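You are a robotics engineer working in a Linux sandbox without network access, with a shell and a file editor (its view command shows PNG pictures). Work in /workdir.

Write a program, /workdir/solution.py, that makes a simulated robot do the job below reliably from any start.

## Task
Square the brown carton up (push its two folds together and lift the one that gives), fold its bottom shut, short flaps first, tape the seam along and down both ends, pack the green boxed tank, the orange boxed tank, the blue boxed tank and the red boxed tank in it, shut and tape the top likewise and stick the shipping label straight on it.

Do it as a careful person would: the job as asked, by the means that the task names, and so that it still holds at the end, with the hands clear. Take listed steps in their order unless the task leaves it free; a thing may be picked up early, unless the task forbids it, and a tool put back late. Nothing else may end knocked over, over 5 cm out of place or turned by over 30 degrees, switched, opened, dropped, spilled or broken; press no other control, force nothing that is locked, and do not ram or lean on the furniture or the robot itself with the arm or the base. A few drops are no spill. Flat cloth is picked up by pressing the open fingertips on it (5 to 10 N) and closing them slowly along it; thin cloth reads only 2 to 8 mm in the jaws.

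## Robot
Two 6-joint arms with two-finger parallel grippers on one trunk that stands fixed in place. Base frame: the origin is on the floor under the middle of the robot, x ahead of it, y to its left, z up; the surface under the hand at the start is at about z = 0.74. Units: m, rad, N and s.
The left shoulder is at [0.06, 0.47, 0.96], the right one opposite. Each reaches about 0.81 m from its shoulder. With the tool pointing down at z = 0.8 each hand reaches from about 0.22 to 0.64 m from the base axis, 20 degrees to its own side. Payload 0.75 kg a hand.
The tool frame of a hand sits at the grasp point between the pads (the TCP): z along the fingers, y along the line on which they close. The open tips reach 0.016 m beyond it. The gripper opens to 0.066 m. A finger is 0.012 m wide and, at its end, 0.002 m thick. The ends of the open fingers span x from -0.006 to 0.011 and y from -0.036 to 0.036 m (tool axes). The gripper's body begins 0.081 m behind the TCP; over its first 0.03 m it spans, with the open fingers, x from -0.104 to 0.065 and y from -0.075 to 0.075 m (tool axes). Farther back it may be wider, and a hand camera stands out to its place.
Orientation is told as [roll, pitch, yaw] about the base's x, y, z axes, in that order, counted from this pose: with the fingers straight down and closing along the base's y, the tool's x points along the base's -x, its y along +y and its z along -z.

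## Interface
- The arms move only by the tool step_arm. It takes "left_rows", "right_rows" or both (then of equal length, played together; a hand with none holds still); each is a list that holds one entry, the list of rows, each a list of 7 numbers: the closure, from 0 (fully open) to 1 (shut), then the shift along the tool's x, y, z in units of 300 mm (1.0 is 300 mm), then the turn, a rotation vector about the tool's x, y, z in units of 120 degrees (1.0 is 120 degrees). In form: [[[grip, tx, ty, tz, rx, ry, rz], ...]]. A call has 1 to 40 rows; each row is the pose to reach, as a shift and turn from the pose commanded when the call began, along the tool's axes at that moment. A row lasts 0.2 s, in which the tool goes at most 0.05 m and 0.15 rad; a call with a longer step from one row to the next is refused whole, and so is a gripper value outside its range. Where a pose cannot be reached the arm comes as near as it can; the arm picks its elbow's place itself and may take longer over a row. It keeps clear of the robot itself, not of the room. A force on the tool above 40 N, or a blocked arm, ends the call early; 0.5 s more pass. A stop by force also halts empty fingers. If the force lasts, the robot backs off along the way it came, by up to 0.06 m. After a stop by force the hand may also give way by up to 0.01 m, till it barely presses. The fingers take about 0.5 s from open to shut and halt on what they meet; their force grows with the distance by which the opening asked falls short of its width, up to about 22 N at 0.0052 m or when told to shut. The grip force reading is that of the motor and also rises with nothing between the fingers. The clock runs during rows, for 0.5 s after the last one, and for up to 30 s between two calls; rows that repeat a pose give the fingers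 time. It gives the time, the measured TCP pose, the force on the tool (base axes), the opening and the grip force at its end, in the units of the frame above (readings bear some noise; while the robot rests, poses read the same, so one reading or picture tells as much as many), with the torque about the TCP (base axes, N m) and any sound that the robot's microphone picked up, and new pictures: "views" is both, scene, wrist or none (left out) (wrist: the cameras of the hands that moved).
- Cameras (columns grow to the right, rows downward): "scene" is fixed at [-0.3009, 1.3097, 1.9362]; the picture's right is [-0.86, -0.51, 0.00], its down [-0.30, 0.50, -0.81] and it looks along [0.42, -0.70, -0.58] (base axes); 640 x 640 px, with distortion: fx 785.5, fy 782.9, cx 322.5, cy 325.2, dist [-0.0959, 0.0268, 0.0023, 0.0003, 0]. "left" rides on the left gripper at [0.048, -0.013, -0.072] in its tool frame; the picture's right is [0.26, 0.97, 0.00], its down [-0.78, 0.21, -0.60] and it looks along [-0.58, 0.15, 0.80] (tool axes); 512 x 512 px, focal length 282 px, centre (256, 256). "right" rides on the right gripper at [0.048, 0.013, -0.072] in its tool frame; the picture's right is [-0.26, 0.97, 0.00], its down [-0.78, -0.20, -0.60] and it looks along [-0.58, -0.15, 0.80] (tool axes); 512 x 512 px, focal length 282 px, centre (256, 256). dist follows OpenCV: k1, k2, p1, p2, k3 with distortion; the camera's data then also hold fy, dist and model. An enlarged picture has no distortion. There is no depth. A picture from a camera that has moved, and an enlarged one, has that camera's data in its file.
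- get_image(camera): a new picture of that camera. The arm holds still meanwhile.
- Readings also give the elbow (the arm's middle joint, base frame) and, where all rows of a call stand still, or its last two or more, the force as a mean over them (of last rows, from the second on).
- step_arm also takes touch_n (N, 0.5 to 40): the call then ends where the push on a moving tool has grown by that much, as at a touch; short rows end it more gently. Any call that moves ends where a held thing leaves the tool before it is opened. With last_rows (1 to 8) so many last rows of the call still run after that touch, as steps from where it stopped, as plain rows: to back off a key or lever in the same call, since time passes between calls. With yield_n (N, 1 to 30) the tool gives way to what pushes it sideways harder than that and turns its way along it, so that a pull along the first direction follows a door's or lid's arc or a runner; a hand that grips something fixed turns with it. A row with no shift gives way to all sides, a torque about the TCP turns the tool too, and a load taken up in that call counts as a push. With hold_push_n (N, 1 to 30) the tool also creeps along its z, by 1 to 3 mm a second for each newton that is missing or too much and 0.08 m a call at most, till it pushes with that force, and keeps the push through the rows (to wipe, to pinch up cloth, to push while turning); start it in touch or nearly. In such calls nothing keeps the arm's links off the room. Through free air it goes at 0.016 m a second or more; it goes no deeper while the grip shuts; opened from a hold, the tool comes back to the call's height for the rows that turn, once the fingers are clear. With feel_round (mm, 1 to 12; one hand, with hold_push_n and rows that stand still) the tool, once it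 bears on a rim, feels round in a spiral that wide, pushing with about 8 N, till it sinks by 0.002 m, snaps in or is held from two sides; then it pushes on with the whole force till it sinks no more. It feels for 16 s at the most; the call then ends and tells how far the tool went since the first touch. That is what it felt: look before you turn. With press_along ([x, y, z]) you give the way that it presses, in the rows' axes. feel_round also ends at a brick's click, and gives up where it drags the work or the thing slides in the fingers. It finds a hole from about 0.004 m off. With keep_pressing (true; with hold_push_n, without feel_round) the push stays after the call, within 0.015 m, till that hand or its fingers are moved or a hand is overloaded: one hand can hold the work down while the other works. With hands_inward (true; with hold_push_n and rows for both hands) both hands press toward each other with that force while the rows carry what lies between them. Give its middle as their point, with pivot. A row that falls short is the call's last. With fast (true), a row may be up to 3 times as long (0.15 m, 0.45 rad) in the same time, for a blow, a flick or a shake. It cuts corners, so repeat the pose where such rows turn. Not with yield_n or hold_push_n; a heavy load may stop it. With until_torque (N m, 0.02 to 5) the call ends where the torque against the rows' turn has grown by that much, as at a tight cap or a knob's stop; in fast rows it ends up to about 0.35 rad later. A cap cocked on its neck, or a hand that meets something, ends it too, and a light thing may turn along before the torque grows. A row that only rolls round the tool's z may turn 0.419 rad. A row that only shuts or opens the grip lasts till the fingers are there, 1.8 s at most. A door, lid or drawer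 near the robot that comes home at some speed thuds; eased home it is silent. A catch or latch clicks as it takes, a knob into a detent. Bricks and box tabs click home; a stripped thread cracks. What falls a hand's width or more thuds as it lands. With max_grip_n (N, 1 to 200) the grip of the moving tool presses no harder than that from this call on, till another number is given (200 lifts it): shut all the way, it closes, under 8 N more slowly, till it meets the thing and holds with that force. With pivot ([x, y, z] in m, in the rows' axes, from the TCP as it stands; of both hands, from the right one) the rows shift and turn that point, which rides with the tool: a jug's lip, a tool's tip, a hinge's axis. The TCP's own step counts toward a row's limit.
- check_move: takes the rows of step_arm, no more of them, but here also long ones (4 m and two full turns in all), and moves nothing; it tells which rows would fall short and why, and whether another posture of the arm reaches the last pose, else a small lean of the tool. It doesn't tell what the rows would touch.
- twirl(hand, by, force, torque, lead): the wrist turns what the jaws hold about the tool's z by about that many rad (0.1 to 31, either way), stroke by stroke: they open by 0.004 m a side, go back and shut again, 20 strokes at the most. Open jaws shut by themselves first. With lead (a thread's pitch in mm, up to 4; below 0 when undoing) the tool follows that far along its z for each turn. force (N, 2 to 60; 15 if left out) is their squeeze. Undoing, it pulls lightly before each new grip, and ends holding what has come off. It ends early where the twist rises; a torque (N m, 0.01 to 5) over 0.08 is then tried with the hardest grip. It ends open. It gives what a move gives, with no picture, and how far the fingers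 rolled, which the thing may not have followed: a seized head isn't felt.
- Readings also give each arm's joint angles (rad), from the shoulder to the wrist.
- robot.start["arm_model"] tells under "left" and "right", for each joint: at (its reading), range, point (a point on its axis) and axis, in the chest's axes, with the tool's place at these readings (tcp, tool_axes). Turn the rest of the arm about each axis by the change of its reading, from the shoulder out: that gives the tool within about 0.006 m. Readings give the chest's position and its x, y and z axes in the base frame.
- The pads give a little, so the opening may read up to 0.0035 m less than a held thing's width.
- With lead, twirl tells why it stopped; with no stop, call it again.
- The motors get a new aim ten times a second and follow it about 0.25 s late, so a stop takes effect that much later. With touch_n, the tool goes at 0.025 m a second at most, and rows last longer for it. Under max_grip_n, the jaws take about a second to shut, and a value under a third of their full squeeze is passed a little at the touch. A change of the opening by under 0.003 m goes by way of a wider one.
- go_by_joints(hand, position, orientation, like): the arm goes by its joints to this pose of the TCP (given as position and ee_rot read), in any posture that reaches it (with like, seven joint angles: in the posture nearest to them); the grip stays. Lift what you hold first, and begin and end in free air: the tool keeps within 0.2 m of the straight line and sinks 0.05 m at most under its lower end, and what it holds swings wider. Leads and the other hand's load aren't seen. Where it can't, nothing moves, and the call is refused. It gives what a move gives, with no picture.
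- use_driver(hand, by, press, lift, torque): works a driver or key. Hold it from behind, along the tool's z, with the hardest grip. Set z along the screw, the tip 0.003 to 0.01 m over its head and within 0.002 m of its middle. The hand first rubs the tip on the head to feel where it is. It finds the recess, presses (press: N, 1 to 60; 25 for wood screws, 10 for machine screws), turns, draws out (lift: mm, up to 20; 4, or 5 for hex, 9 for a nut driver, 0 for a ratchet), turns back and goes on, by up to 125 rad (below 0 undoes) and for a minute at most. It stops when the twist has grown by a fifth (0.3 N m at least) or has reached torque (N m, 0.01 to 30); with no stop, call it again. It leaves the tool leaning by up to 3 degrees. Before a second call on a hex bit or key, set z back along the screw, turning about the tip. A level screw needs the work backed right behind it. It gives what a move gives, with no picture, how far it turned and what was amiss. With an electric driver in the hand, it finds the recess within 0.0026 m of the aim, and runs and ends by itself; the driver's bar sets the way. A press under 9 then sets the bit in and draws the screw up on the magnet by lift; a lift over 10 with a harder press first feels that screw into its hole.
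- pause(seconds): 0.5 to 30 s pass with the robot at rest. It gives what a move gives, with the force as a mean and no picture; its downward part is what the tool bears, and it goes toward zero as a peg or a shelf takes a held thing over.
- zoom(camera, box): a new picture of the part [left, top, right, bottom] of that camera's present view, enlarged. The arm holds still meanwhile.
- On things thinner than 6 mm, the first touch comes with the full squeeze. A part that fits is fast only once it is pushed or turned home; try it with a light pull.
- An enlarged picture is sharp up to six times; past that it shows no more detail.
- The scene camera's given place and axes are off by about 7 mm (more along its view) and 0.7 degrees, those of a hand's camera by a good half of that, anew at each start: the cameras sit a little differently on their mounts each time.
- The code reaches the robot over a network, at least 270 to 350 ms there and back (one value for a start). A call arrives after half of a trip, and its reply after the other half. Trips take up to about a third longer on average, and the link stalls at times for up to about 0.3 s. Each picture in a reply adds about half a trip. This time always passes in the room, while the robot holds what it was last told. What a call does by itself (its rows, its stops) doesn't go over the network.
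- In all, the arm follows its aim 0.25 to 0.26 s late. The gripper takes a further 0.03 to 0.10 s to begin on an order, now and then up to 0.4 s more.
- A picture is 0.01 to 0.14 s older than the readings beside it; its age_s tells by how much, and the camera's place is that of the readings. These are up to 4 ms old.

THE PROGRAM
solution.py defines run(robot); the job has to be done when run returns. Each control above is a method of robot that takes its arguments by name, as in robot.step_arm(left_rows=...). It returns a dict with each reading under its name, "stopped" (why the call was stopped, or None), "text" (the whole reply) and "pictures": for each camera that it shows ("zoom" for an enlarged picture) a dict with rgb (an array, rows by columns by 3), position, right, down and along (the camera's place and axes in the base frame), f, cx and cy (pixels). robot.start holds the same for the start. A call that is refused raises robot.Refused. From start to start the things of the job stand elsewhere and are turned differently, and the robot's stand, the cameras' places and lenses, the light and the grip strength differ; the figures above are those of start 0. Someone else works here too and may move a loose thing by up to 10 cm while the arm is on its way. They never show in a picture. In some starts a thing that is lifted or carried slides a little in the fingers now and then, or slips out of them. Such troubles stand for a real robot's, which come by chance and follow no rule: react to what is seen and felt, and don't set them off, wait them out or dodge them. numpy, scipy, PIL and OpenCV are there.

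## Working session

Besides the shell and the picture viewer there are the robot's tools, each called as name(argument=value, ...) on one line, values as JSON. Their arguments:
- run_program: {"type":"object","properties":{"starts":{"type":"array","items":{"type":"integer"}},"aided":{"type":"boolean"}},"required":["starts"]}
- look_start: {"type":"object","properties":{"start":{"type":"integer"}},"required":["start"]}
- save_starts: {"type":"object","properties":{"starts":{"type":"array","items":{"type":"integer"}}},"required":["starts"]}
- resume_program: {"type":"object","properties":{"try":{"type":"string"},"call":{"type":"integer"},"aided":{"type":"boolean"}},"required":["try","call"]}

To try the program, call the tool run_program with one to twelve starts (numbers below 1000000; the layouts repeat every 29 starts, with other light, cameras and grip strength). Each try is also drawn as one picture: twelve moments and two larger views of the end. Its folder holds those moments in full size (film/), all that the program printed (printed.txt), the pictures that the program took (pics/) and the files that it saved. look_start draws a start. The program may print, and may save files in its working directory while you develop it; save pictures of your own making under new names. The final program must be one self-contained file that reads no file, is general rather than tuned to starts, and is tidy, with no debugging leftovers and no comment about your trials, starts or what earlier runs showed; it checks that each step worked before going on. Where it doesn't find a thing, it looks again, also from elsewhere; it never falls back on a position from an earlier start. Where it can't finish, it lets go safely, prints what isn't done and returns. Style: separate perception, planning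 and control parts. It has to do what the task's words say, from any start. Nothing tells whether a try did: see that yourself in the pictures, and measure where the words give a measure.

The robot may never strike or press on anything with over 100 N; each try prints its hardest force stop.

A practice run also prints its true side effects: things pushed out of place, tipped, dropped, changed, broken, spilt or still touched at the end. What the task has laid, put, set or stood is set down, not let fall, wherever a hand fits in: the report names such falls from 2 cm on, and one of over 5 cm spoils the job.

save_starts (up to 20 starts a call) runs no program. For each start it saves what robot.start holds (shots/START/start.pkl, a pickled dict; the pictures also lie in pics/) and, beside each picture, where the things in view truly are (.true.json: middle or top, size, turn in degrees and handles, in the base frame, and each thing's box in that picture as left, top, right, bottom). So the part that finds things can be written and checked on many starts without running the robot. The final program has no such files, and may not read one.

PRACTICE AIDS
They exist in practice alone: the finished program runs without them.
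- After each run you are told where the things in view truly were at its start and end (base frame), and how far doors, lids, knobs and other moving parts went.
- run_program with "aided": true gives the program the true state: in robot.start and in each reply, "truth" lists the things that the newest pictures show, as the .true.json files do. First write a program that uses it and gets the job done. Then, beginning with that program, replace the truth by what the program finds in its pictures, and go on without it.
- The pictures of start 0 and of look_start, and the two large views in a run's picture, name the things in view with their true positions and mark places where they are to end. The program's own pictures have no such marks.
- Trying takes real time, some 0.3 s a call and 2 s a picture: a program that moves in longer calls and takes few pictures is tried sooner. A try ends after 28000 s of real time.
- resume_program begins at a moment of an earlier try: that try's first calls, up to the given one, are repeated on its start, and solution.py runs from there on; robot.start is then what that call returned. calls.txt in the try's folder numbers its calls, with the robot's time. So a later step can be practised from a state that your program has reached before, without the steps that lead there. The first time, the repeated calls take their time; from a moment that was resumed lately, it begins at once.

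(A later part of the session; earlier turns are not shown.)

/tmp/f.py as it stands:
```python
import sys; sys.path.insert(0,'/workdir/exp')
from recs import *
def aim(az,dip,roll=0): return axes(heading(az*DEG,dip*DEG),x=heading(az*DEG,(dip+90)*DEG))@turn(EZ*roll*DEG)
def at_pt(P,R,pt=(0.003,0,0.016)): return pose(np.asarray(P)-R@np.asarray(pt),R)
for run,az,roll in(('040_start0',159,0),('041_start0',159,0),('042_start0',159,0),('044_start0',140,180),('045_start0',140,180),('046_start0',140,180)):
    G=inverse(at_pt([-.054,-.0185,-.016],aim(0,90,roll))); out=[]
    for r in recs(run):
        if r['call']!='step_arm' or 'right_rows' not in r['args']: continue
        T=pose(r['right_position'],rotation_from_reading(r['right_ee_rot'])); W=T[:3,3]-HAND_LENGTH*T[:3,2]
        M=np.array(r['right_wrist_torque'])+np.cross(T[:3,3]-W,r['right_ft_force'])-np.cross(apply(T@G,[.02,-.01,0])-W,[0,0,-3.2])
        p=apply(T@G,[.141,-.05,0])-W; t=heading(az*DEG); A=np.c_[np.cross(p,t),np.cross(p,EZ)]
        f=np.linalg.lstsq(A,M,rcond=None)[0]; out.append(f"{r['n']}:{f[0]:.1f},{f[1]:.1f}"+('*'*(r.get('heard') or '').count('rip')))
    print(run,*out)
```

View /tmp/m.png

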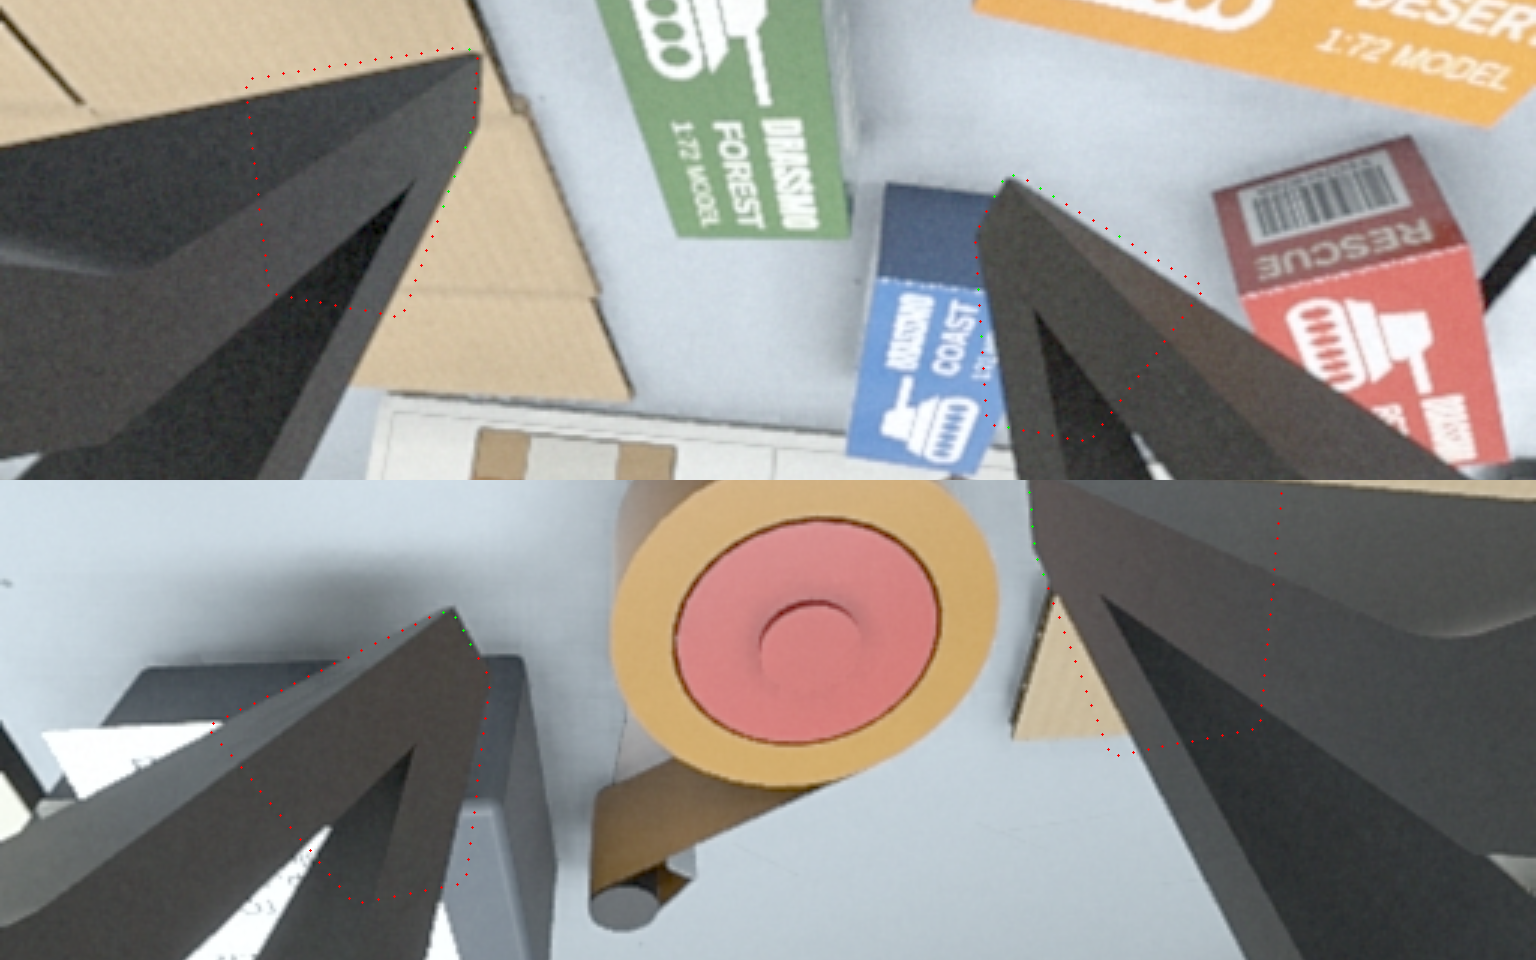

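```bash
cd /workdir && ls -la . src exp sim && wc -l src/* exp/*.py && cat mk.sh
```

```text
.:
total 100
drwxr-xr-x  9 agent agent  4096 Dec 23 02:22 .
drwxr-xr-x 22 root  root   4096 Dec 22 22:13 ..
-rwxr-xr-x  1 agent agent   944 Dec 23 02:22 camview.py
-rw-r--r--  1 agent agent  2245 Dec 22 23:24 dry.py
drwxr-xr-x  2 agent agent  4096 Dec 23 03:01 exp
-rwxr-xr-x  1 agent agent   220 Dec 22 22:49 last.sh
-rwxr-xr-x  1 agent agent  1285 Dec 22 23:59 loc.py
-rwxr-xr-x  1 agent agent   560 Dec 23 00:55 mk.sh
-rwxr-xr-x  1 agent agent   694 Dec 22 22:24 mont.py
drwxr-xr-x  2 agent agent  4096 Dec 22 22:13 pics
drwxr-xr-x 64 agent agent  4096 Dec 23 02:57 runs
drwxr-xr-x 12 agent agent  4096 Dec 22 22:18 shots
-rw-r--r--  1 agent agent   557 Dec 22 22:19 show_truth.py
drwxr-xr-x  2 agent agent  4096 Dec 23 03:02 sim
-rw-r--r--  1 agent agent 30658 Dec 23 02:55 solution.py
drwxr-xr-x  2 agent agent  4096 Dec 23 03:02 src
drwxr-xr-x  3 agent agent  4096 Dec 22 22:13 start0
-rw-r--r--  1 agent agent  1013 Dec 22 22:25 viz.py

exp:
total 192
drwxr-xr-x 2 agent agent 4096 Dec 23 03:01 .
drwxr-xr-x 9 agent agent 4096 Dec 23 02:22 ..
-rw-r--r-- 1 agent agent 1727 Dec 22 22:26 calib.py
-rw-r--r-- 1 agent agent 5996 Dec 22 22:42 ctl0.py
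-rw-r--r-- 1 agent agent 7116 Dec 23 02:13 dev.py
-rw-r--r-- 1 agent agent 1355 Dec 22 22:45 dyn.py
-rw-r--r-- 1 agent agent 4554 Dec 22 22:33 fitcal.py
-rw-r--r-- 1 agent agent 1335 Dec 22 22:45 fitdyn.py
-rw-r--r-- 1 agent agent 1118 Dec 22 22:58 fitk.py
-rw-r--r-- 1 agent agent 2356 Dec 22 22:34 fitkin.py
-rw-r--r-- 1 agent agent 1390 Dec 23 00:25 fitsync.py
-rw-r--r-- 1 agent agent 1614 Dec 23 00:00 g1.py
-rw-r--r-- 1 agent agent 1010 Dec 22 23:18 gun1.py
-rw-r--r-- 1 agent agent 1455 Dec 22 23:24 gun2.py
-rw-r--r-- 1 agent agent 1059 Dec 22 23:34 gun3.py
-rw-r--r-- 1 agent agent  584 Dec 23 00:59 kin.py
-rw-r--r-- 1 agent agent 1160 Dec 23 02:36 lab1.py
-rw-r--r-- 1 agent agent 3759 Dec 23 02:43 lab2.py
-rw-r--r-- 1 agent agent 2273 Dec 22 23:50 pop1.py
-rw-r--r-- 1 agent agent  807 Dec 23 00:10 pop2.py
-rw-r--r-- 1 agent agent 1949 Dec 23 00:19 pop3.py
-rw-r--r-- 1 agent agent 3588 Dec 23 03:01 recs.py
-rw-r--r-- 1 agent agent  869 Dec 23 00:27 s1.py
-rw-r--r-- 1 agent agent  201 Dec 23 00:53 s2.py
-rw-r--r-- 1 agent agent 1715 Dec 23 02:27 s3.py
-rw-r--r-- 1 agent agent  870 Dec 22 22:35 shape.py
-rw-r--r-- 1 agent agent 1182 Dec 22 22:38 sq1.py
-rw-r--r-- 1 agent agent 1161 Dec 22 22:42 sq2.py
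-rw-r--r-- 1 agent agent  978 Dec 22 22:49 sq3.py
-rw-r--r-- 1 agent agent 1965 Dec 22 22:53 sq4.py
-rw-r--r-- 1 agent agent 1815 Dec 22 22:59 sq5.py
-rw-r--r-- 1 agent agent 1758 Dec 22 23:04 sq6.py
-rw-r--r-- 1 agent agent 1294 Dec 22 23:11 sq7.py
-rw-r--r-- 1 agent agent 1914 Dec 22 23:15 sq8.py
-rw-r--r-- 1 agent agent 8445 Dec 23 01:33 stand.py
-rw-r--r-- 1 agent agent 1898 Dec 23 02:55 survey.py
-rw-r--r-- 1 agent agent  420 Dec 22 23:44 t1.py
-rw-r--r-- 1 agent agent 4678 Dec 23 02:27 tape.py
-rw-r--r-- 1 agent agent 2535 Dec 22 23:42 v1.py
-rw-r--r-- 1 agent agent 3165 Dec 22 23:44 v2.py
-rw-r--r-- 1 agent agent 3637 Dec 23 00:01 v3.py
-rw-r--r-- 1 agent agent 2621 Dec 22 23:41 w1.py

sim:
total 48
drwxr-xr-x 2 agent agent  4096 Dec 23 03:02 .
drwxr-xr-x 9 agent agent  4096 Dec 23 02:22 ..
-rw-r--r-- 1 agent agent  5061 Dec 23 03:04 cal.pkl
-rw-r--r-- 1 agent agent  4365 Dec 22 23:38 layouts.json
-rw-r--r-- 1 agent agent  1613 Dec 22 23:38 mklayouts.py
-rw-r--r-- 1 agent agent 18259 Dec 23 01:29 replica.py

src:
total 56
drwxr-xr-x 2 agent agent  4096 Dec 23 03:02 .
drwxr-xr-x 9 agent agent  4096 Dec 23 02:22 ..
-rw-r--r-- 1 agent agent  3977 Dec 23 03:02 a2_things.py
-rw-r--r-- 1 agent agent  6023 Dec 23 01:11 a_geometry.py
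-rw-r--r-- 1 agent agent 13449 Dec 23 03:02 b2_perception.py
-rw-r--r-- 1 agent agent  4479 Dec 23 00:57 b_planning.py
-rw-r--r-- 1 agent agent 11213 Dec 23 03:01 c_control.py
    84 src/a2_things.py
   174 src/a_geometry.py
   253 src/b2_perception.py
    90 src/b_planning.py
   232 src/c_control.py
    32 exp/calib.py
   107 exp/ctl0.py
   100 exp/dev.py
    21 exp/dyn.py
    80 exp/fitcal.py
    24 exp/fitdyn.py
    21 exp/fitk.py
    47 exp/fitkin.py
    22 exp/fitsync.py
    23 exp/g1.py
    15 exp/gun1.py
    22 exp/gun2.py
    13 exp/gun3.py
     6 exp/kin.py
    18 exp/lab1.py
    41 exp/lab2.py
    31 exp/pop1.py
    12 exp/pop2.py
    26 exp/pop3.py
    65 exp/recs.py
    15 exp/s1.py
     4 exp/s2.py
    21 exp/s3.py
    21 exp/shape.py
    23 exp/sq1.py
    25 exp/sq2.py
    20 exp/sq3.py
    34 exp/sq4.py
    26 exp/sq5.py
    25 exp/sq6.py
    20 exp/sq7.py
    23 exp/sq8.py
   102 exp/stand.py
    31 exp/survey.py
     7 exp/t1.py
    56 exp/tape.py
    33 exp/v1.py
    39 exp/v2.py
    42 exp/v3.py
    37 exp/w1.py
  2163 total
#!/bin/bash
# mk.sh exp[,exp] [markfile | run call]
cd /workdir
cat src/a_geometry.py src/b_planning.py src/c_control.py exp/dev.py > solution.py
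python3 - "$2" "$3" >> solution.py <<'P'
import sys,pickle,glob
a,n=sys.argv[1:]
if not a: print('RESUME=None'); sys.exit()
if n:
    f=open(glob.glob(f'runs/{a}*/marks.pkl')[0],'rb')
    while (m:=pickle.load(f))['n']!=int(n): pass
else: m=pickle.load(open(a,'rb'))
print('RESUME=',repr(pickle.dumps(m))); print('resume at call',m['n'],file=sys.stderr)
P
for f in ${1//,/ }; do cat exp/$f.py; done >> solution.py
```

```bash
cd /workdir && cat src/a_geometry.py src/a2_things.py
```

```text
import re

import cv2
import numpy as np
from scipy.optimize import least_squares
from scipy.spatial.distance import cdist
from scipy.spatial.transform import Rotation

# ======================================================================
# Geometry
# ======================================================================

EX, EY, EZ = np.eye(3)
DEG = np.pi / 180


def unit(v):
    v = np.asarray(v, float)
    return v / np.linalg.norm(v)


def turn(vector):
    """Rotation matrix of a rotation vector."""
    return cv2.Rodrigues(np.asarray(vector, float))[0]


def turn_vector(matrix):
    return Rotation.from_matrix(matrix).as_rotvec()


def pose(position=(0, 0, 0), rotation=None):
    out = np.eye(4)
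    out[:3, 3] = position
    if rotation is not None:
        out[:3, :3] = rotation
    return out


def inverse(frame):
    return pose(-frame[:3, :3].T @ frame[:3, 3], frame[:3, :3].T)


def apply(frame, points):
    return np.asarray(points, float) @ frame[:3, :3].T + frame[:3, 3]


def shifted(frame, offset):
    return pose(frame[:3, 3] + offset, frame[:3, :3])


def about(point, vector):
    """The motion that turns by a rotation vector about a point."""
    point, rotation = np.asarray(point, float), turn(vector)
    return pose(point - rotation @ point, rotation)


def axes(z, x=None, y=None):
    """Rotation with the given z axis, and its x or y axis as near as may be to the given one."""
    z = unit(z)
    if x is None:
        x = np.cross(y, z)
    x = unit(np.asarray(x, float) - z * (z @ x))
    return np.c_[x, np.cross(z, x), z]


def blend(a, b, share):
    step = turn_vector(a[:3, :3].T @ b[:3, :3])
    return pose(a[:3, 3] + share * (b[:3, 3] - a[:3, 3]), a[:3, :3] @ turn(share * step))


def apart(a, b):
    """Distance and angle between two poses."""
    return (np.linalg.norm(a[:3, 3] - b[:3, 3]),
            np.linalg.norm(turn_vector(a[:3, :3].T @ b[:3, :3])))


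def wrap(angle, period=2 * np.pi):
    return (angle + period / 2) % period - period / 2


def heading(azimuth, dip=0.0):
    """Unit vector with this azimuth that points `dip` below the horizon."""
    return np.array([np.cos(azimuth) * np.cos(dip), np.sin(azimuth) * np.cos(dip), -np.sin(dip)])


# ======================================================================
# Arm kinematics
# ======================================================================

HANDS = ("left", "right")
SHOULDER = {"left": np.array([0.06, 0.47, 0.96]), "right": np.array([0.06, -0.47, 0.96])}
UPPER_ARM, ELBOW_BEND, FOREARM, HAND_LENGTH = 0.30585, 0.19596, 0.3, 0.1997
JOINT_LOW = np.array([-3.054, -1.815, 0.2, -3.054, -1.832, -3.054])
JOINT_HIGH = np.array([3.054, 1.221, 3.106, 3.054, 2.199, 3.054])
JOINT_SIGN = {"left": np.array([-1, 1, 1, -1, 1, -1]), "right": np.ones(6)}
JOINT_AXIS = (EZ, EY, EY, EZ, EY, EZ)
LINK = (np.zeros(3), UPPER_ARM * np.array([np.sin(ELBOW_BEND), 0, np.cos(ELBOW_BEND)]),
        FOREARM * EZ, np.zeros(3), np.zeros(3), HAND_LENGTH * EZ)


def joints_from_reading(hand, angles):
    return np.delete(np.asarray(angles, float), 2) * JOINT_SIGN[hand]


def joints_to_reading(hand, q):
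    return np.insert(q * JOINT_SIGN[hand], 2, 0.0).tolist()


def link_frames(hand, q):
    """Frames of the six links, each at its joint, and that of the tool."""
    position, rotation, frames = SHOULDER[hand], np.eye(3), []
    for angle, axis, link in zip(q, JOINT_AXIS, LINK):
        rotation = rotation @ turn(axis * angle)
        frames.append(pose(position, rotation))
        position = position + rotation @ link
    return frames + [pose(position, rotation)]


def forward(hand, q):
    return link_frames(hand, q)[-1]


def postures(hand, tool):
    """Both wrist postures for a tool pose, and the reach that is left over (below 0: too far)."""
    wrist = tool[:3, 3] - HAND_LENGTH * tool[:3, 2] - SHOULDER[hand]
    distance = np.linalg.norm(wrist)
    bend = np.arccos(np.clip((distance ** 2 - UPPER_ARM ** 2 - FOREARM ** 2) / (2 * UPPER_ARM * FOREARM), -1, 1))
    lean = np.arctan2(np.hypot(wrist[0], wrist[1]), wrist[2])
    lean -= np.arctan2(FOREARM * np.sin(bend), UPPER_ARM + FOREARM * np.cos(bend))
    arm = [np.arctan2(wrist[1], wrist[0]), lean - ELBOW_BEND, bend + ELBOW_BEND]
    r = (turn(EZ * arm[0]) @ turn(EY * (arm[1] + arm[2]))).T @ tool[:3, :3]
    roll, pitch, spin = np.arctan2(r[1, 2], r[0, 2]), np.arccos(np.clip(r[2, 2], -1, 1)), np.arctan2(r[2, 1], -r[2, 0])
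    both = [np.array(arm + [roll, pitch, spin]), np.array(arm + [wrap(roll + np.pi), -pitch, wrap(spin + np.pi)])]
    return both, UPPER_ARM + FOREARM - distance


def nearest_posture(hand, tool, near):
    """Joint angles for a tool pose that continue from `near`; they may lie out of range."""
    both, spare = postures(hand, tool)
    both = [near + wrap(q - near) for q in both]
    return min(both, key=lambda q: np.abs(q - near).sum()), spare


def joint_room(q):
    return min((q - JOINT_LOW).min(), (JOINT_HIGH - q).min())


def follow(hand, q, tools):
    """Joint angles along a path of tool poses from q on, and the least room (rad) that they leave."""
    trail, room = [], np.inf
    for a, b in zip(tools[:1] + tools, tools):
        count = int(max(np.divide(apart(a, b), (0.04, 0.2)))) + 1
        for k in range(count):
            after, spare = nearest_posture(hand, blend(a, b, (k + 1) / count), q)
            room = min(room, joint_room(after), 10 * (spare - 0.02), 0.9 - np.abs(after - q).max())
            q = after
            trail.append(q)
    return trail, room


def best_posture(hand, tools):
    """The posture at the first pose from which the whole path is easiest, and the room it leaves."""
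    return max(((q, follow(hand, q, tools)[1]) for q in postures(hand, tools[0])[0]), key=lambda pair: pair[1])


TOOL_DOWN = np.diag([-1.0, 1.0, -1.0])


def rotation_from_reading(rpy):
    return Rotation.from_euler("xyz", rpy).as_matrix() @ TOOL_DOWN


def rotation_to_reading(rotation):
    return Rotation.from_matrix(rotation @ TOOL_DOWN).as_euler("xyz").tolist()


# ======================================================================
# The things of the job, as lists of (paint, corners of a convex part)
# ======================================================================

TABLE = 0.74
LONG, SHORT, FLAP, BOARD = 0.25, 0.16, 0.08, 0.003    # the carton's inner sides, its flaps, its thickness
LONG_HINGE, SHORT_HINGE = 0.0505, 0.047               # from the middle of the walls
TANK = np.array([0.115, 0.052, 0.042])
TANK_PAINTS = ("green", "orange", "blue", "red")
LABEL = np.array([0.114, 0.076])
LABEL_HEIGHT = 0.075                                  # on its feeder
GUN_HEIGHT = 0.029                                    # of its middle, as it lies
ROLL, ROLL_RADIUS = np.array([0.031, 0.009, 0]), 0.0535
ROLLER, ROLLER_RADIUS = np.array([0.141, -0.05, 0]), 0.012
FINGERTIP = np.array([0.003, 0, 0.016])


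def box(low, high):
    return np.array([[x, y, z] for x in (low[0], high[0]) for y in (low[1], high[1]) for z in (low[2], high[2])], float)


def drum(centre, radius, heights):
    return np.array([centre + radius * heading(angle) + z * EZ for angle in np.arange(32) * np.pi / 16 for z in heights])


def carton_parts(form):
    """The carton about its middle: y along the seam, z up its tube.

    form: the skew of the short walls, then the angles of the upper and of the lower flaps, each in the
    order +x, +y, -x, -y; a flap is open at 0 and shut at a right angle.
    """
    across, parts = heading(form[0]), []
    sides = [(across * SHORT / 2, EY, LONG, LONG_HINGE), (EY * LONG / 2, -across, SHORT, SHORT_HINGE)]
    sides += [(-middle, -along, length, hinge) for middle, along, length, hinge in sides]
    for k, (middle, along, length, hinge) in enumerate(sides):
        wall = pose(middle, axes(EZ, y=along))
        parts.append(apply(wall, box((0, -length / 2, -hinge), (BOARD, length / 2, hinge))))
        for end, angle in ((1, form[1 + k]), (-1, form[5 + k])):
            flap = box((0, BOARD - length / 2, 0), (BOARD, length / 2 - BOARD, end * FLAP))
            parts.append(apply(wall @ pose(end * hinge * EZ, turn(-end * angle * EY)), flap))
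    return [("card", corners) for corners in parts]


def lying_parts(form):
    """The carton on a long wall, opened by the angle form[0]: x along its tube, y to the lower fold, z up."""
    middle = SHORT / 2 * np.array([0, -np.cos(form[0]), np.sin(form[0])]) + BOARD * EZ
    frame = pose(middle, axes(EX, x=EZ))
    return [(paint, apply(frame, corners)) for paint, corners in carton_parts(np.r_[90 * DEG - form[0], np.zeros(8)])]


def tank_parts(paint, size=TANK):
    return lambda form: [(paint, box(-size / 2, size / 2))]


def gun_parts(form):
    """The tape gun: x from the handle to the roller, z along the roller."""
    handle = np.vstack([box((-0.1535, -0.0295 + cut, -0.011 - cut), (-0.031, -0.0075 - cut, 0.011 + cut)) for cut in (0, 0.004)])
    return [("red", handle), ("tape", drum(ROLL, ROLL_RADIUS, (-0.024, 0.024))), ("red", drum(ROLL, 0.0365, (0.025,)))]


def label_parts(form):
    """The label about its middle: x away from its free end, z out of its face."""
    return [("white", box((*-LABEL / 2, 0), (*LABEL / 2, 0)))]


def feeder_parts(form):
    """The label with the rim of its feeder."""
    rims = [((-0.025, side * 0.042, 0), (0.08, side * 0.055, 0)) for side in (-1, 1)] + [((0.062, -0.05, 0), (0.08, 0.05, 0))]
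    return label_parts(form) + [("dark", box(*rim)) for rim in rims]


def finger_parts(opening, length):
    """So much of both fingers' ends, in the tool frame."""
    tip = box((-0.002, 0, 0.016), (0.008, 0.002, 0.016))
    root = tip + length * box((-0.364, 0, -1), (0.231, 0.445, -1))
    return [("dark", (np.vstack([tip, root]) + EY * opening / 2) * (1, side, 1)) for side in (-1, 1)]


def flat_top_parts():
    """The upper face of the flat carton."""
    parts = [corners for _, corners in lying_parts([2 * DEG])]
    return [("lit card", corners[4:]) for corners in parts[:3] + parts[9:]]
```

```bash
cd /workdir && cat src/b_planning.py
```

```text
# ======================================================================
# Planning: free travel
# ======================================================================

TRAVEL_MARGIN = 0.025
TRAVEL_WEIGHT = np.array([0.5, 0.5, 0.4, 0.15, 0.2, 0.1])   # m that the hand's parts go for each rad


def block(low, high, frame=np.eye(4)):
    """An obstacle: the box between two corners given in a frame."""
    return inverse(frame @ pose(np.add(low, high) / 2)), np.abs(np.subtract(high, low)) / 2


def hand_spheres(hand, opening):
    """Spheres (x, y, z, radius in the tool frame) that cover a hand."""
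    fingers = [(0.002, side * (opening / 2 + out), z, radius) for side in (-1, 1)
               for out, z, radius in ((0.002, 0.008, 0.01), (0.007, -0.015, 0.016), (0.012, -0.048, 0.028))]
    rail = [(0, y, -0.084, 0.026) for y in (-0.055, -0.02, 0.02, 0.055)]
    camera = (0.053, 0.015 if hand == "right" else -0.015, -0.08, 0.02)
    return np.array(fingers + rail + [camera, (0, 0, -0.135, 0.044), (-0.08, 0, -0.115, 0.038), (0, 0, -0.195, 0.046)])


def arm_spheres(hand, qs, on_tool):
    """Centres of the spheres that cover an arm, for each row of joint angles, and their radii."""
    position, rotation, joints = np.tile(SHOULDER[hand], (len(qs), 1)), np.eye(3), []
    for angles, axis, link in zip(np.transpose(qs), JOINT_AXIS, LINK):
        rotation = rotation @ Rotation.from_rotvec(np.outer(angles, axis)).as_matrix()
        position = position + rotation @ link
        joints.append(position)
    forearm = np.linspace(joints[1], joints[2], 6, endpoint=False, axis=1)
    tool = position[:, None] + on_tool[:, :3] @ rotation.transpose(0, 2, 1)
    return np.concatenate([forearm, tool], axis=1), np.r_[np.full(6, 0.04), on_tool[:, 3]]


def gaps_to(centres, radii, blocks, spheres):
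    """For each placing of an arm, its distance from each block and from a cluster of spheres."""
    gaps = [np.linalg.norm(np.maximum(np.abs(apply(back, centres)) - half, 0), axis=2) for back, half in blocks]
    gaps.append((cdist(centres.reshape(-1, 3), spheres[0][0]) - spheres[1]).min(axis=1).reshape(centres.shape[:2]))
    return (np.array(gaps) - radii).min(axis=2).T


def joint_line(a, b, step):
    return np.linspace(a, b, int(np.linalg.norm((b - a) * TRAVEL_WEIGHT) / step) + 2)


def plan_travel(start, end, gaps):
    """Corners of a short path in joint space along which `gaps` stay wide, or None."""
    ends = np.array([start, end])
    at_ends = gaps(ends)

    def free(qs):
        away = cdist(qs * TRAVEL_WEIGHT, ends * TRAVEL_WEIGHT)
        needed = np.minimum((at_ends - 0.004 + 0.15 * away[:, :, None]).min(axis=1), TRAVEL_MARGIN)
        return (gaps(qs) >= needed).all(axis=1)

    def joined(a, b):
        return free(joint_line(a, b, 0.015)).all()

    if joined(start, end):
        return ends
    random = np.random.default_rng(0)
    for spread in (0.1, 0.15, 0.25):
        nodes = start + random.choice([0, 0.25, 0.5, 0.75, 1], (250, 1)) * (end - start)
        nodes += random.normal(size=nodes.shape) * random.uniform(0, spread, (250, 1)) / np.maximum(TRAVEL_WEIGHT, 0.25)
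        nodes = np.clip(nodes, JOINT_LOW + 0.1, JOINT_HIGH - 0.1)
        nodes = nodes[free(nodes) & (nodes[:, 4] * np.sign(end[4]) >= min(0.3, *np.abs(ends[:, 4])))]
        firsts = np.array([start] + [node for node in nodes if joined(start, node)])
        seconds = np.array([end] + [node for node in nodes if joined(node, end)])
        a, b = firsts * TRAVEL_WEIGHT, seconds * TRAVEL_WEIGHT
        lengths = cdist(a, a[:1]) + cdist(a, b) + cdist(b[:1], b)
        order = np.argsort(lengths, axis=None)
        for pair in order[np.unique(np.geomspace(1, len(order), 600).astype(int)) - 1]:
            first, second = firsts[pair // len(b)], seconds[pair % len(b)]
            if joined(first, second):
                return tighten([start, first, second, end], joined)
    return None


def tighten(corners, joined):
    """Pull a path taut, as far as its corners stay joined."""
    for _ in range(2):
        corners = corners[:1] + [q for a, b in zip(corners, corners[1:]) for q in ((a + b) / 2, b)]
        for share in (1, 0.5, 1, 0.5, 0.25, 0.5):
            for k in range(1, len(corners) - 1):
                moved = corners[k] + share * ((corners[k - 1] + corners[k + 1]) / 2 - corners[k])
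                if joined(corners[k - 1], moved) and joined(moved, corners[k + 1]):
                    corners[k] = moved
    return corners
```

```bash
cd /workdir && cat src/b2_perception.py
```

```text
# ======================================================================
# Perception: pictures and the fitting of shapes
# ======================================================================

CARD_COLOUR = np.array([160, 132, 95])
PAINTS = {  # hue and its spread (degrees), range of saturation, range of brightness
    "card": (34, 13, (0.29, 2), (30, 999)),
    "lit card": (34, 13, (0.29, 2), (112, 999)),
    "tape": (32, 11, (0.58, 2), (30, 999)),
    "orange": (26, 10, (0.56, 2), (40, 999)),
    "red": (2, 13, (0.4, 2), (45, 999)),
    "green": (112, 45, (0.2, 2), (25, 999)),
    "blue": (220, 22, (0.36, 2), (30, 999)),
    "white": (0, 999, (-1, 0.17), (115, 999)),
    "dark": (0, 999, (-1, 2), (-99, 88)),
}


def within(value, low, high, softness):
    return np.clip(np.minimum(value - low, high - value) / softness + 0.5, 0, 1)


def sample(image, pixels):
    """Values of an image at an array of pixels; 0 outside it."""
    grid = np.asarray(pixels, np.float32).reshape(len(pixels), -1, 2)
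    return cv2.remap(image, grid, None, cv2.INTER_LINEAR).reshape(pixels.shape[:-1] + image.shape[2:])


def colour_gain(images):
    """Factors for red, green and blue that undo a camera's cast, from pictures that show much card."""
    pixels = np.vstack([cv2.resize(image, (128, 128), interpolation=cv2.INTER_AREA) for image in images]).astype(np.float32)
    hue, saturation, value = cv2.split(cv2.cvtColor(pixels, cv2.COLOR_RGB2HSV))
    card = (np.abs(hue - 34) < 16) & (saturation > 0.22) & (value > 60)
    card = cv2.erode(card.astype(np.uint8), np.ones((7, 7))) > 0
    return CARD_COLOUR / np.median(pixels[card], axis=0) if card.sum() > 300 else np.ones(3)


class Picture:
    """A hand camera's picture; `beside` are the spheres of the other arm, which may be in the way."""

    def __init__(self, data, arm, beside):
        self.arm, self.reading, self.width, self.beside = arm, arm.reading, arm.width, beside
        self.raw, self.focal, self.centre = data["rgb"], data["f"], np.array([data["cx"], data["cy"]]) - 0.5
        self.develop()

    def develop(self):
        """Work the picture up with the arm's present calibration."""
        tool = forward(self.arm.hand, self.reading + self.arm.zero)
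        self.camera = tool @ self.arm.mount
        self.rgb = cv2.GaussianBlur((self.raw * self.arm.gain).astype(np.float32), (0, 0), 0.7)
        self.hsv, self.masks = cv2.split(cv2.cvtColor(self.rgb, cv2.COLOR_RGB2HSV)), {}
        robot = np.zeros(self.raw.shape[:2], np.uint8)
        for _, corners in finger_parts(self.width, 0.075):
            cv2.fillConvexPoly(robot, cv2.convexHull(self.project(apply(tool, corners)).astype(np.int32)), 1)
        centres, radii = self.beside
        for pixel, depth, radius in zip(self.project(centres), self.depth(centres), radii):
            if depth > radius:
                cv2.circle(robot, pixel.astype(int).tolist(), int(1.3 * self.focal * radius / depth), 1, -1)
        grey = (self.hsv[2] < 115) & (self.hsv[1] * self.hsv[2] < 14)
        hidden = cv2.dilate(robot, np.ones((41, 41))) & grey
        self.clear = 1 - cv2.dilate(hidden, np.ones((5, 5))).astype(np.float32)

    def depth(self, points):
        return (points - self.camera[:3, 3]) @ self.camera[:3, 2]

    def project(self, points):
        local = (points - self.camera[:3, 3]) @ self.camera[:3, :3]
        return self.centre + self.focal * local[..., :2] / np.maximum(local[..., 2:], 0.005)

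    def paint(self, name):
        """For each pixel, how surely it has this paint."""
        if name not in self.masks:
            hue, spread, saturation, value = PAINTS[name]
            self.masks[name] = (within(wrap(self.hsv[0] - hue, 360), -spread, spread, 5)
                                * within(self.hsv[1], *saturation, 0.08) * within(self.hsv[2], *value, 20))
        return self.masks[name]

    def edges(self, paint, pixels, normals, reach):
        """Along each outward normal: how far off the paint ends, whether it does, and whether the view is clear."""
        steps = np.arange(-reach - 3, reach + 3.1, 0.5)
        grid = pixels[:, None] + steps[:, None] * normals[:, None]
        colour, inside, clear = (sample(image, grid) for image in (self.rgb, self.paint(paint), self.clear))
        if paint == "dark":
            clear[:] = 1
        ends = np.clip(inside[:, :-12] - inside[:, 12:], 0, 1) * clear[:, :-12] * clear[:, 12:]
        slope = np.linalg.norm(colour[:, 7:-5] - colour[:, 5:-7], axis=2)
        peak = np.zeros(slope.shape, bool)
        peak[:, 1:-1] = (slope[:, 1:-1] > slope[:, :-2]) & (slope[:, 1:-1] >= slope[:, 2:])
        merit = (peak & (ends > 0.5) & (slope > 3)) * slope ** 0.3 * (1 - 0.4 * np.abs(steps[6:-6]) / reach)
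        best, rows = np.clip(merit.argmax(axis=1), 1, None), np.arange(len(pixels))
        before, top, after = (slope[rows, best + k] for k in (-1, 0, 1))
        offsets = steps[6 + best] + 0.25 * (after - before) / np.maximum(2 * top - before - after, 1e-3)
        return offsets, merit.max(axis=1) > 0, clear[:, len(steps) // 2 - 6:len(steps) // 2 + 7].min(axis=1) > 0.9


def outline(parts, picture):
    """Spots on the outline of placed parts: their paints, their shares of all corners, their outward normals."""
    corners = np.vstack([part for _, part in parts])
    pixels, depths = picture.project(corners), picture.depth(corners)
    spots, hulls, first = [], [], 0
    for paint, part in parts:
        ring = first + cv2.convexHull(pixels[first:first + len(part)].astype(np.float32), returnPoints=False)[:, 0]
        first += len(part)
        sides = pixels[np.roll(ring, -1)] - pixels[ring]
        lengths = np.linalg.norm(sides, axis=1) + 1e-9
        normals = sides[:, ::-1] * (1, -1) / lengths[:, None]
        hulls.append((paint, normals, (normals * pixels[ring]).sum(axis=1)))
        for a, b, length, normal in zip(ring, np.roll(ring, -1), lengths, normals):
            count = min(int(length / 5 + 0.3), 80) * (min(depths[a], depths[b]) > 0.01)
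            for share in (np.arange(count) + 0.5) / max(count, 1):
                spots.append((paint, a, b, share * depths[a] / (share * depths[a] + (1 - share) * depths[b]), normal))
    if not spots:
        return np.zeros(0, str), np.zeros((0, len(corners))), np.zeros((0, 2))
    paints, a, b, share, normals = map(np.array, zip(*spots))
    shares = np.eye(len(corners))[a] * (1 - share[:, None]) + np.eye(len(corners))[b] * share[:, None]
    places, keep = picture.project(shares @ corners), np.ones(len(spots), bool)
    for paint, outward, limits in hulls:
        for step in (0.3, 2, 5):
            keep &= (paints != paint) | (((places + step * normals) @ outward.T - limits).max(axis=1) > 0)
    return paints[keep], shares[keep], normals[keep]


class Sighting:
    """Where a thing was seen and in what form; `support` is the share of its visible outline that was found."""

    def __init__(self, frame, form, support, count, information):
        self.frame, self.form, self.support, self.count, self.information = frame, form, support, count, information


def fit(model, frame, form, spread, pictures, reaches=(14, 9, 5, 3, 2)):
    """Move and form a model till its outline lies on the edges of its paints.

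    spread: how unsure the guess is, for shifts and turns in its own frame and then for its form.
    """
    free = np.flatnonzero(spread)
    scale = np.diag(np.asarray(spread, float))[free]

    def state(x):
        change = x @ scale
        return frame @ pose(change[:3], turn(change[3:6])), form + change[6:]

    def placed(x):
        where, shape = state(x)
        return [(paint, apply(where, corners)) for paint, corners in model(shape)]

    x, prior = np.zeros(len(free)), np.eye(len(free))
    for reach in reaches:
        parts = placed(x)
        corners = np.array([np.vstack([part for _, part in placed(x + 1e-3 * nudge)]) for nudge in np.vstack([0 * x, prior])])
        slopes, offsets, visible = np.zeros((0, len(x))), np.zeros(0), 0
        for picture in pictures:
            paints, shares, normals = outline(parts, picture)
            pixels = picture.project(shares @ corners)
            moves = 1e3 * ((pixels[1:] - pixels[0]) * normals).sum(axis=2).T
            for paint in np.unique(paints):
                own = paints == paint
                offset, found, clear = picture.edges(paint, pixels[0, own], normals[own], reach)
                slopes, offsets = np.vstack([slopes, moves[own][found]]), np.r_[offsets, offset[found]]
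                visible += (found | clear).sum()
        step = 0 * x
        for width in reach * np.array([2, 1, 0.5, 0.3, 0.3]):
            weights = 1 / (1 + ((offsets - slopes @ step) / width) ** 2) / (0.5 + reach / 4) ** 2
            information = slopes.T * weights @ slopes
            step = np.linalg.solve(information + prior, slopes.T @ (weights * offsets) - x)
        x = x + step
    count = int((np.abs(offsets - slopes @ step) < 1.8).sum())
    back = np.linalg.pinv(scale)
    return Sighting(*state(x), count / max(visible, 1), count, back @ information @ back.T)


def search(parts, height, xs, ys, yaws, pictures):
    """The level frame, among all of a grid, in which the parts best cover their paints."""
    places = np.array(np.meshgrid(xs, ys, [height])).reshape(3, -1).T
    probes = {}
    for paint, corners in parts:
        middle, some = corners.mean(axis=0), corners[::1 + 2 * (len(corners) // 24)]
        probes.setdefault(paint, []).extend([middle, *(middle + 0.85 * (some - middle))])
    merits = np.zeros((len(yaws), len(places)))
    for picture in pictures:
        for paint, points in probes.items():
            mask = cv2.blur(cv2.morphologyEx(picture.paint(paint), cv2.MORPH_CLOSE, np.ones((9, 9))), (7, 7))
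            evidence = (mask - 0.4) * picture.clear
            for merit, yaw in zip(merits, yaws):
                merit += sample(evidence, picture.project(places[:, None] + points @ turn(yaw * EZ).T)).mean(axis=1)
    turned, placed = np.unravel_index(merits.argmax(), merits.shape)
    return pose(places[placed], turn(yaws[turned] * EZ))


def offset_of(frame):
    return np.r_[frame[:3, 3], turn_vector(frame[:3, :3])]


def whitener(information, noise):
    """The matrix that scales the error of a sighting, to which so much noise is added, to unit size."""
    covariance = np.linalg.inv(information + 1e-2 * np.eye(6)) + np.diag(np.repeat(noise, 3) ** 2)
    return np.linalg.inv(np.linalg.cholesky(covariance))


def seen_from_camera(parts, pictures, spread, reaches):
    """Fit placed parts as a rigid whole; the sighting's frame is their motion in the camera's axes."""
    camera = pictures[0].camera
    local = [(paint, apply(inverse(camera), corners)) for paint, corners in parts]
    seen = fit(lambda form: local, camera, np.zeros(0), np.repeat(spread, 3), pictures, reaches)
    seen.frame = inverse(camera) @ seen.frame
    return seen


def calibrate(arms, pictures, parts, frame):
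    """Find the joints' zeros and the cameras' mounts from pictures of the fingers and of a thing on the table.

    Returns where the thing lies and how many pictures agree with the result.
    """
    spread = np.r_[np.tile(np.repeat([0.02, 0.02, 0.005, 0.006], 3), 2), 0.05, 0.05, 0.003, 0.2]
    x = np.zeros(len(spread))

    def unpack(x):
        x = x * spread
        zeros, mounts = {}, {}
        for hand, own in zip(HANDS, x[:24].reshape(2, 12)):
            zeros[hand], mounts[hand] = own[:6], CAMERA_MOUNT[hand] @ pose(own[6:9], turn(own[9:]))
        return zeros, mounts, frame @ pose(x[24:27], turn(x[27] * EZ))

    def errors(x, notes):
        zeros, mounts, thing = unpack(x)
        out = []
        for hand, reading, guess, seen, scale in notes:
            target = np.eye(4) if reading is None else inverse(forward(hand, reading + zeros[hand])) @ thing
            out.append(scale @ (offset_of(inverse(mounts[hand]) @ target @ inverse(guess)) - offset_of(seen)))
        return np.reshape(out, (-1, 6))

    for reaches in ((40, 28, 18, 10, 5, 3), (20, 12, 6, 3, 2), (6, 3, 2)):
        notes, thing = [], unpack(x)[2]
        for picture in pictures:
            arm, guess = picture.arm, inverse(picture.camera) @ thing
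            seen = seen_from_camera([(paint, apply(thing, corners)) for paint, corners in parts], [picture], (0.015, 0.04), reaches)
            if seen.support > 0.7 and seen.count > 50:
                notes.append((arm.hand, picture.reading, guess, seen.frame, whitener(seen.information / 8, (0.0007, 0.002))))
            if not FINGERS: continue
            tool = picture.camera @ inverse(arm.mount)
            fingers = [(paint, apply(tool, corners)) for paint, corners in finger_parts(picture.width, 0.025)]
            seen = seen_from_camera(fingers, [picture], (0.005, 0.006), reaches)
            if seen.count > 45:
                notes.append((arm.hand, None, inverse(arm.mount), seen.frame, whitener(seen.information / 100, (0.0005, 0.001))))
        x = least_squares(lambda x: np.r_[errors(x, notes).ravel(), x], x, loss="soft_l1", f_scale=2, max_nfev=12).x
        zeros, mounts, thing = unpack(x)
        for hand, arm in arms.items():
            arm.zero, arm.mount = zeros[hand], mounts[hand]
        for picture in pictures:
            picture.develop()
    sizes = np.linalg.norm(errors(x, [note for note in notes if note[1] is not None]), axis=1)
    return thing, sizes, x*spread, len(notes)
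```

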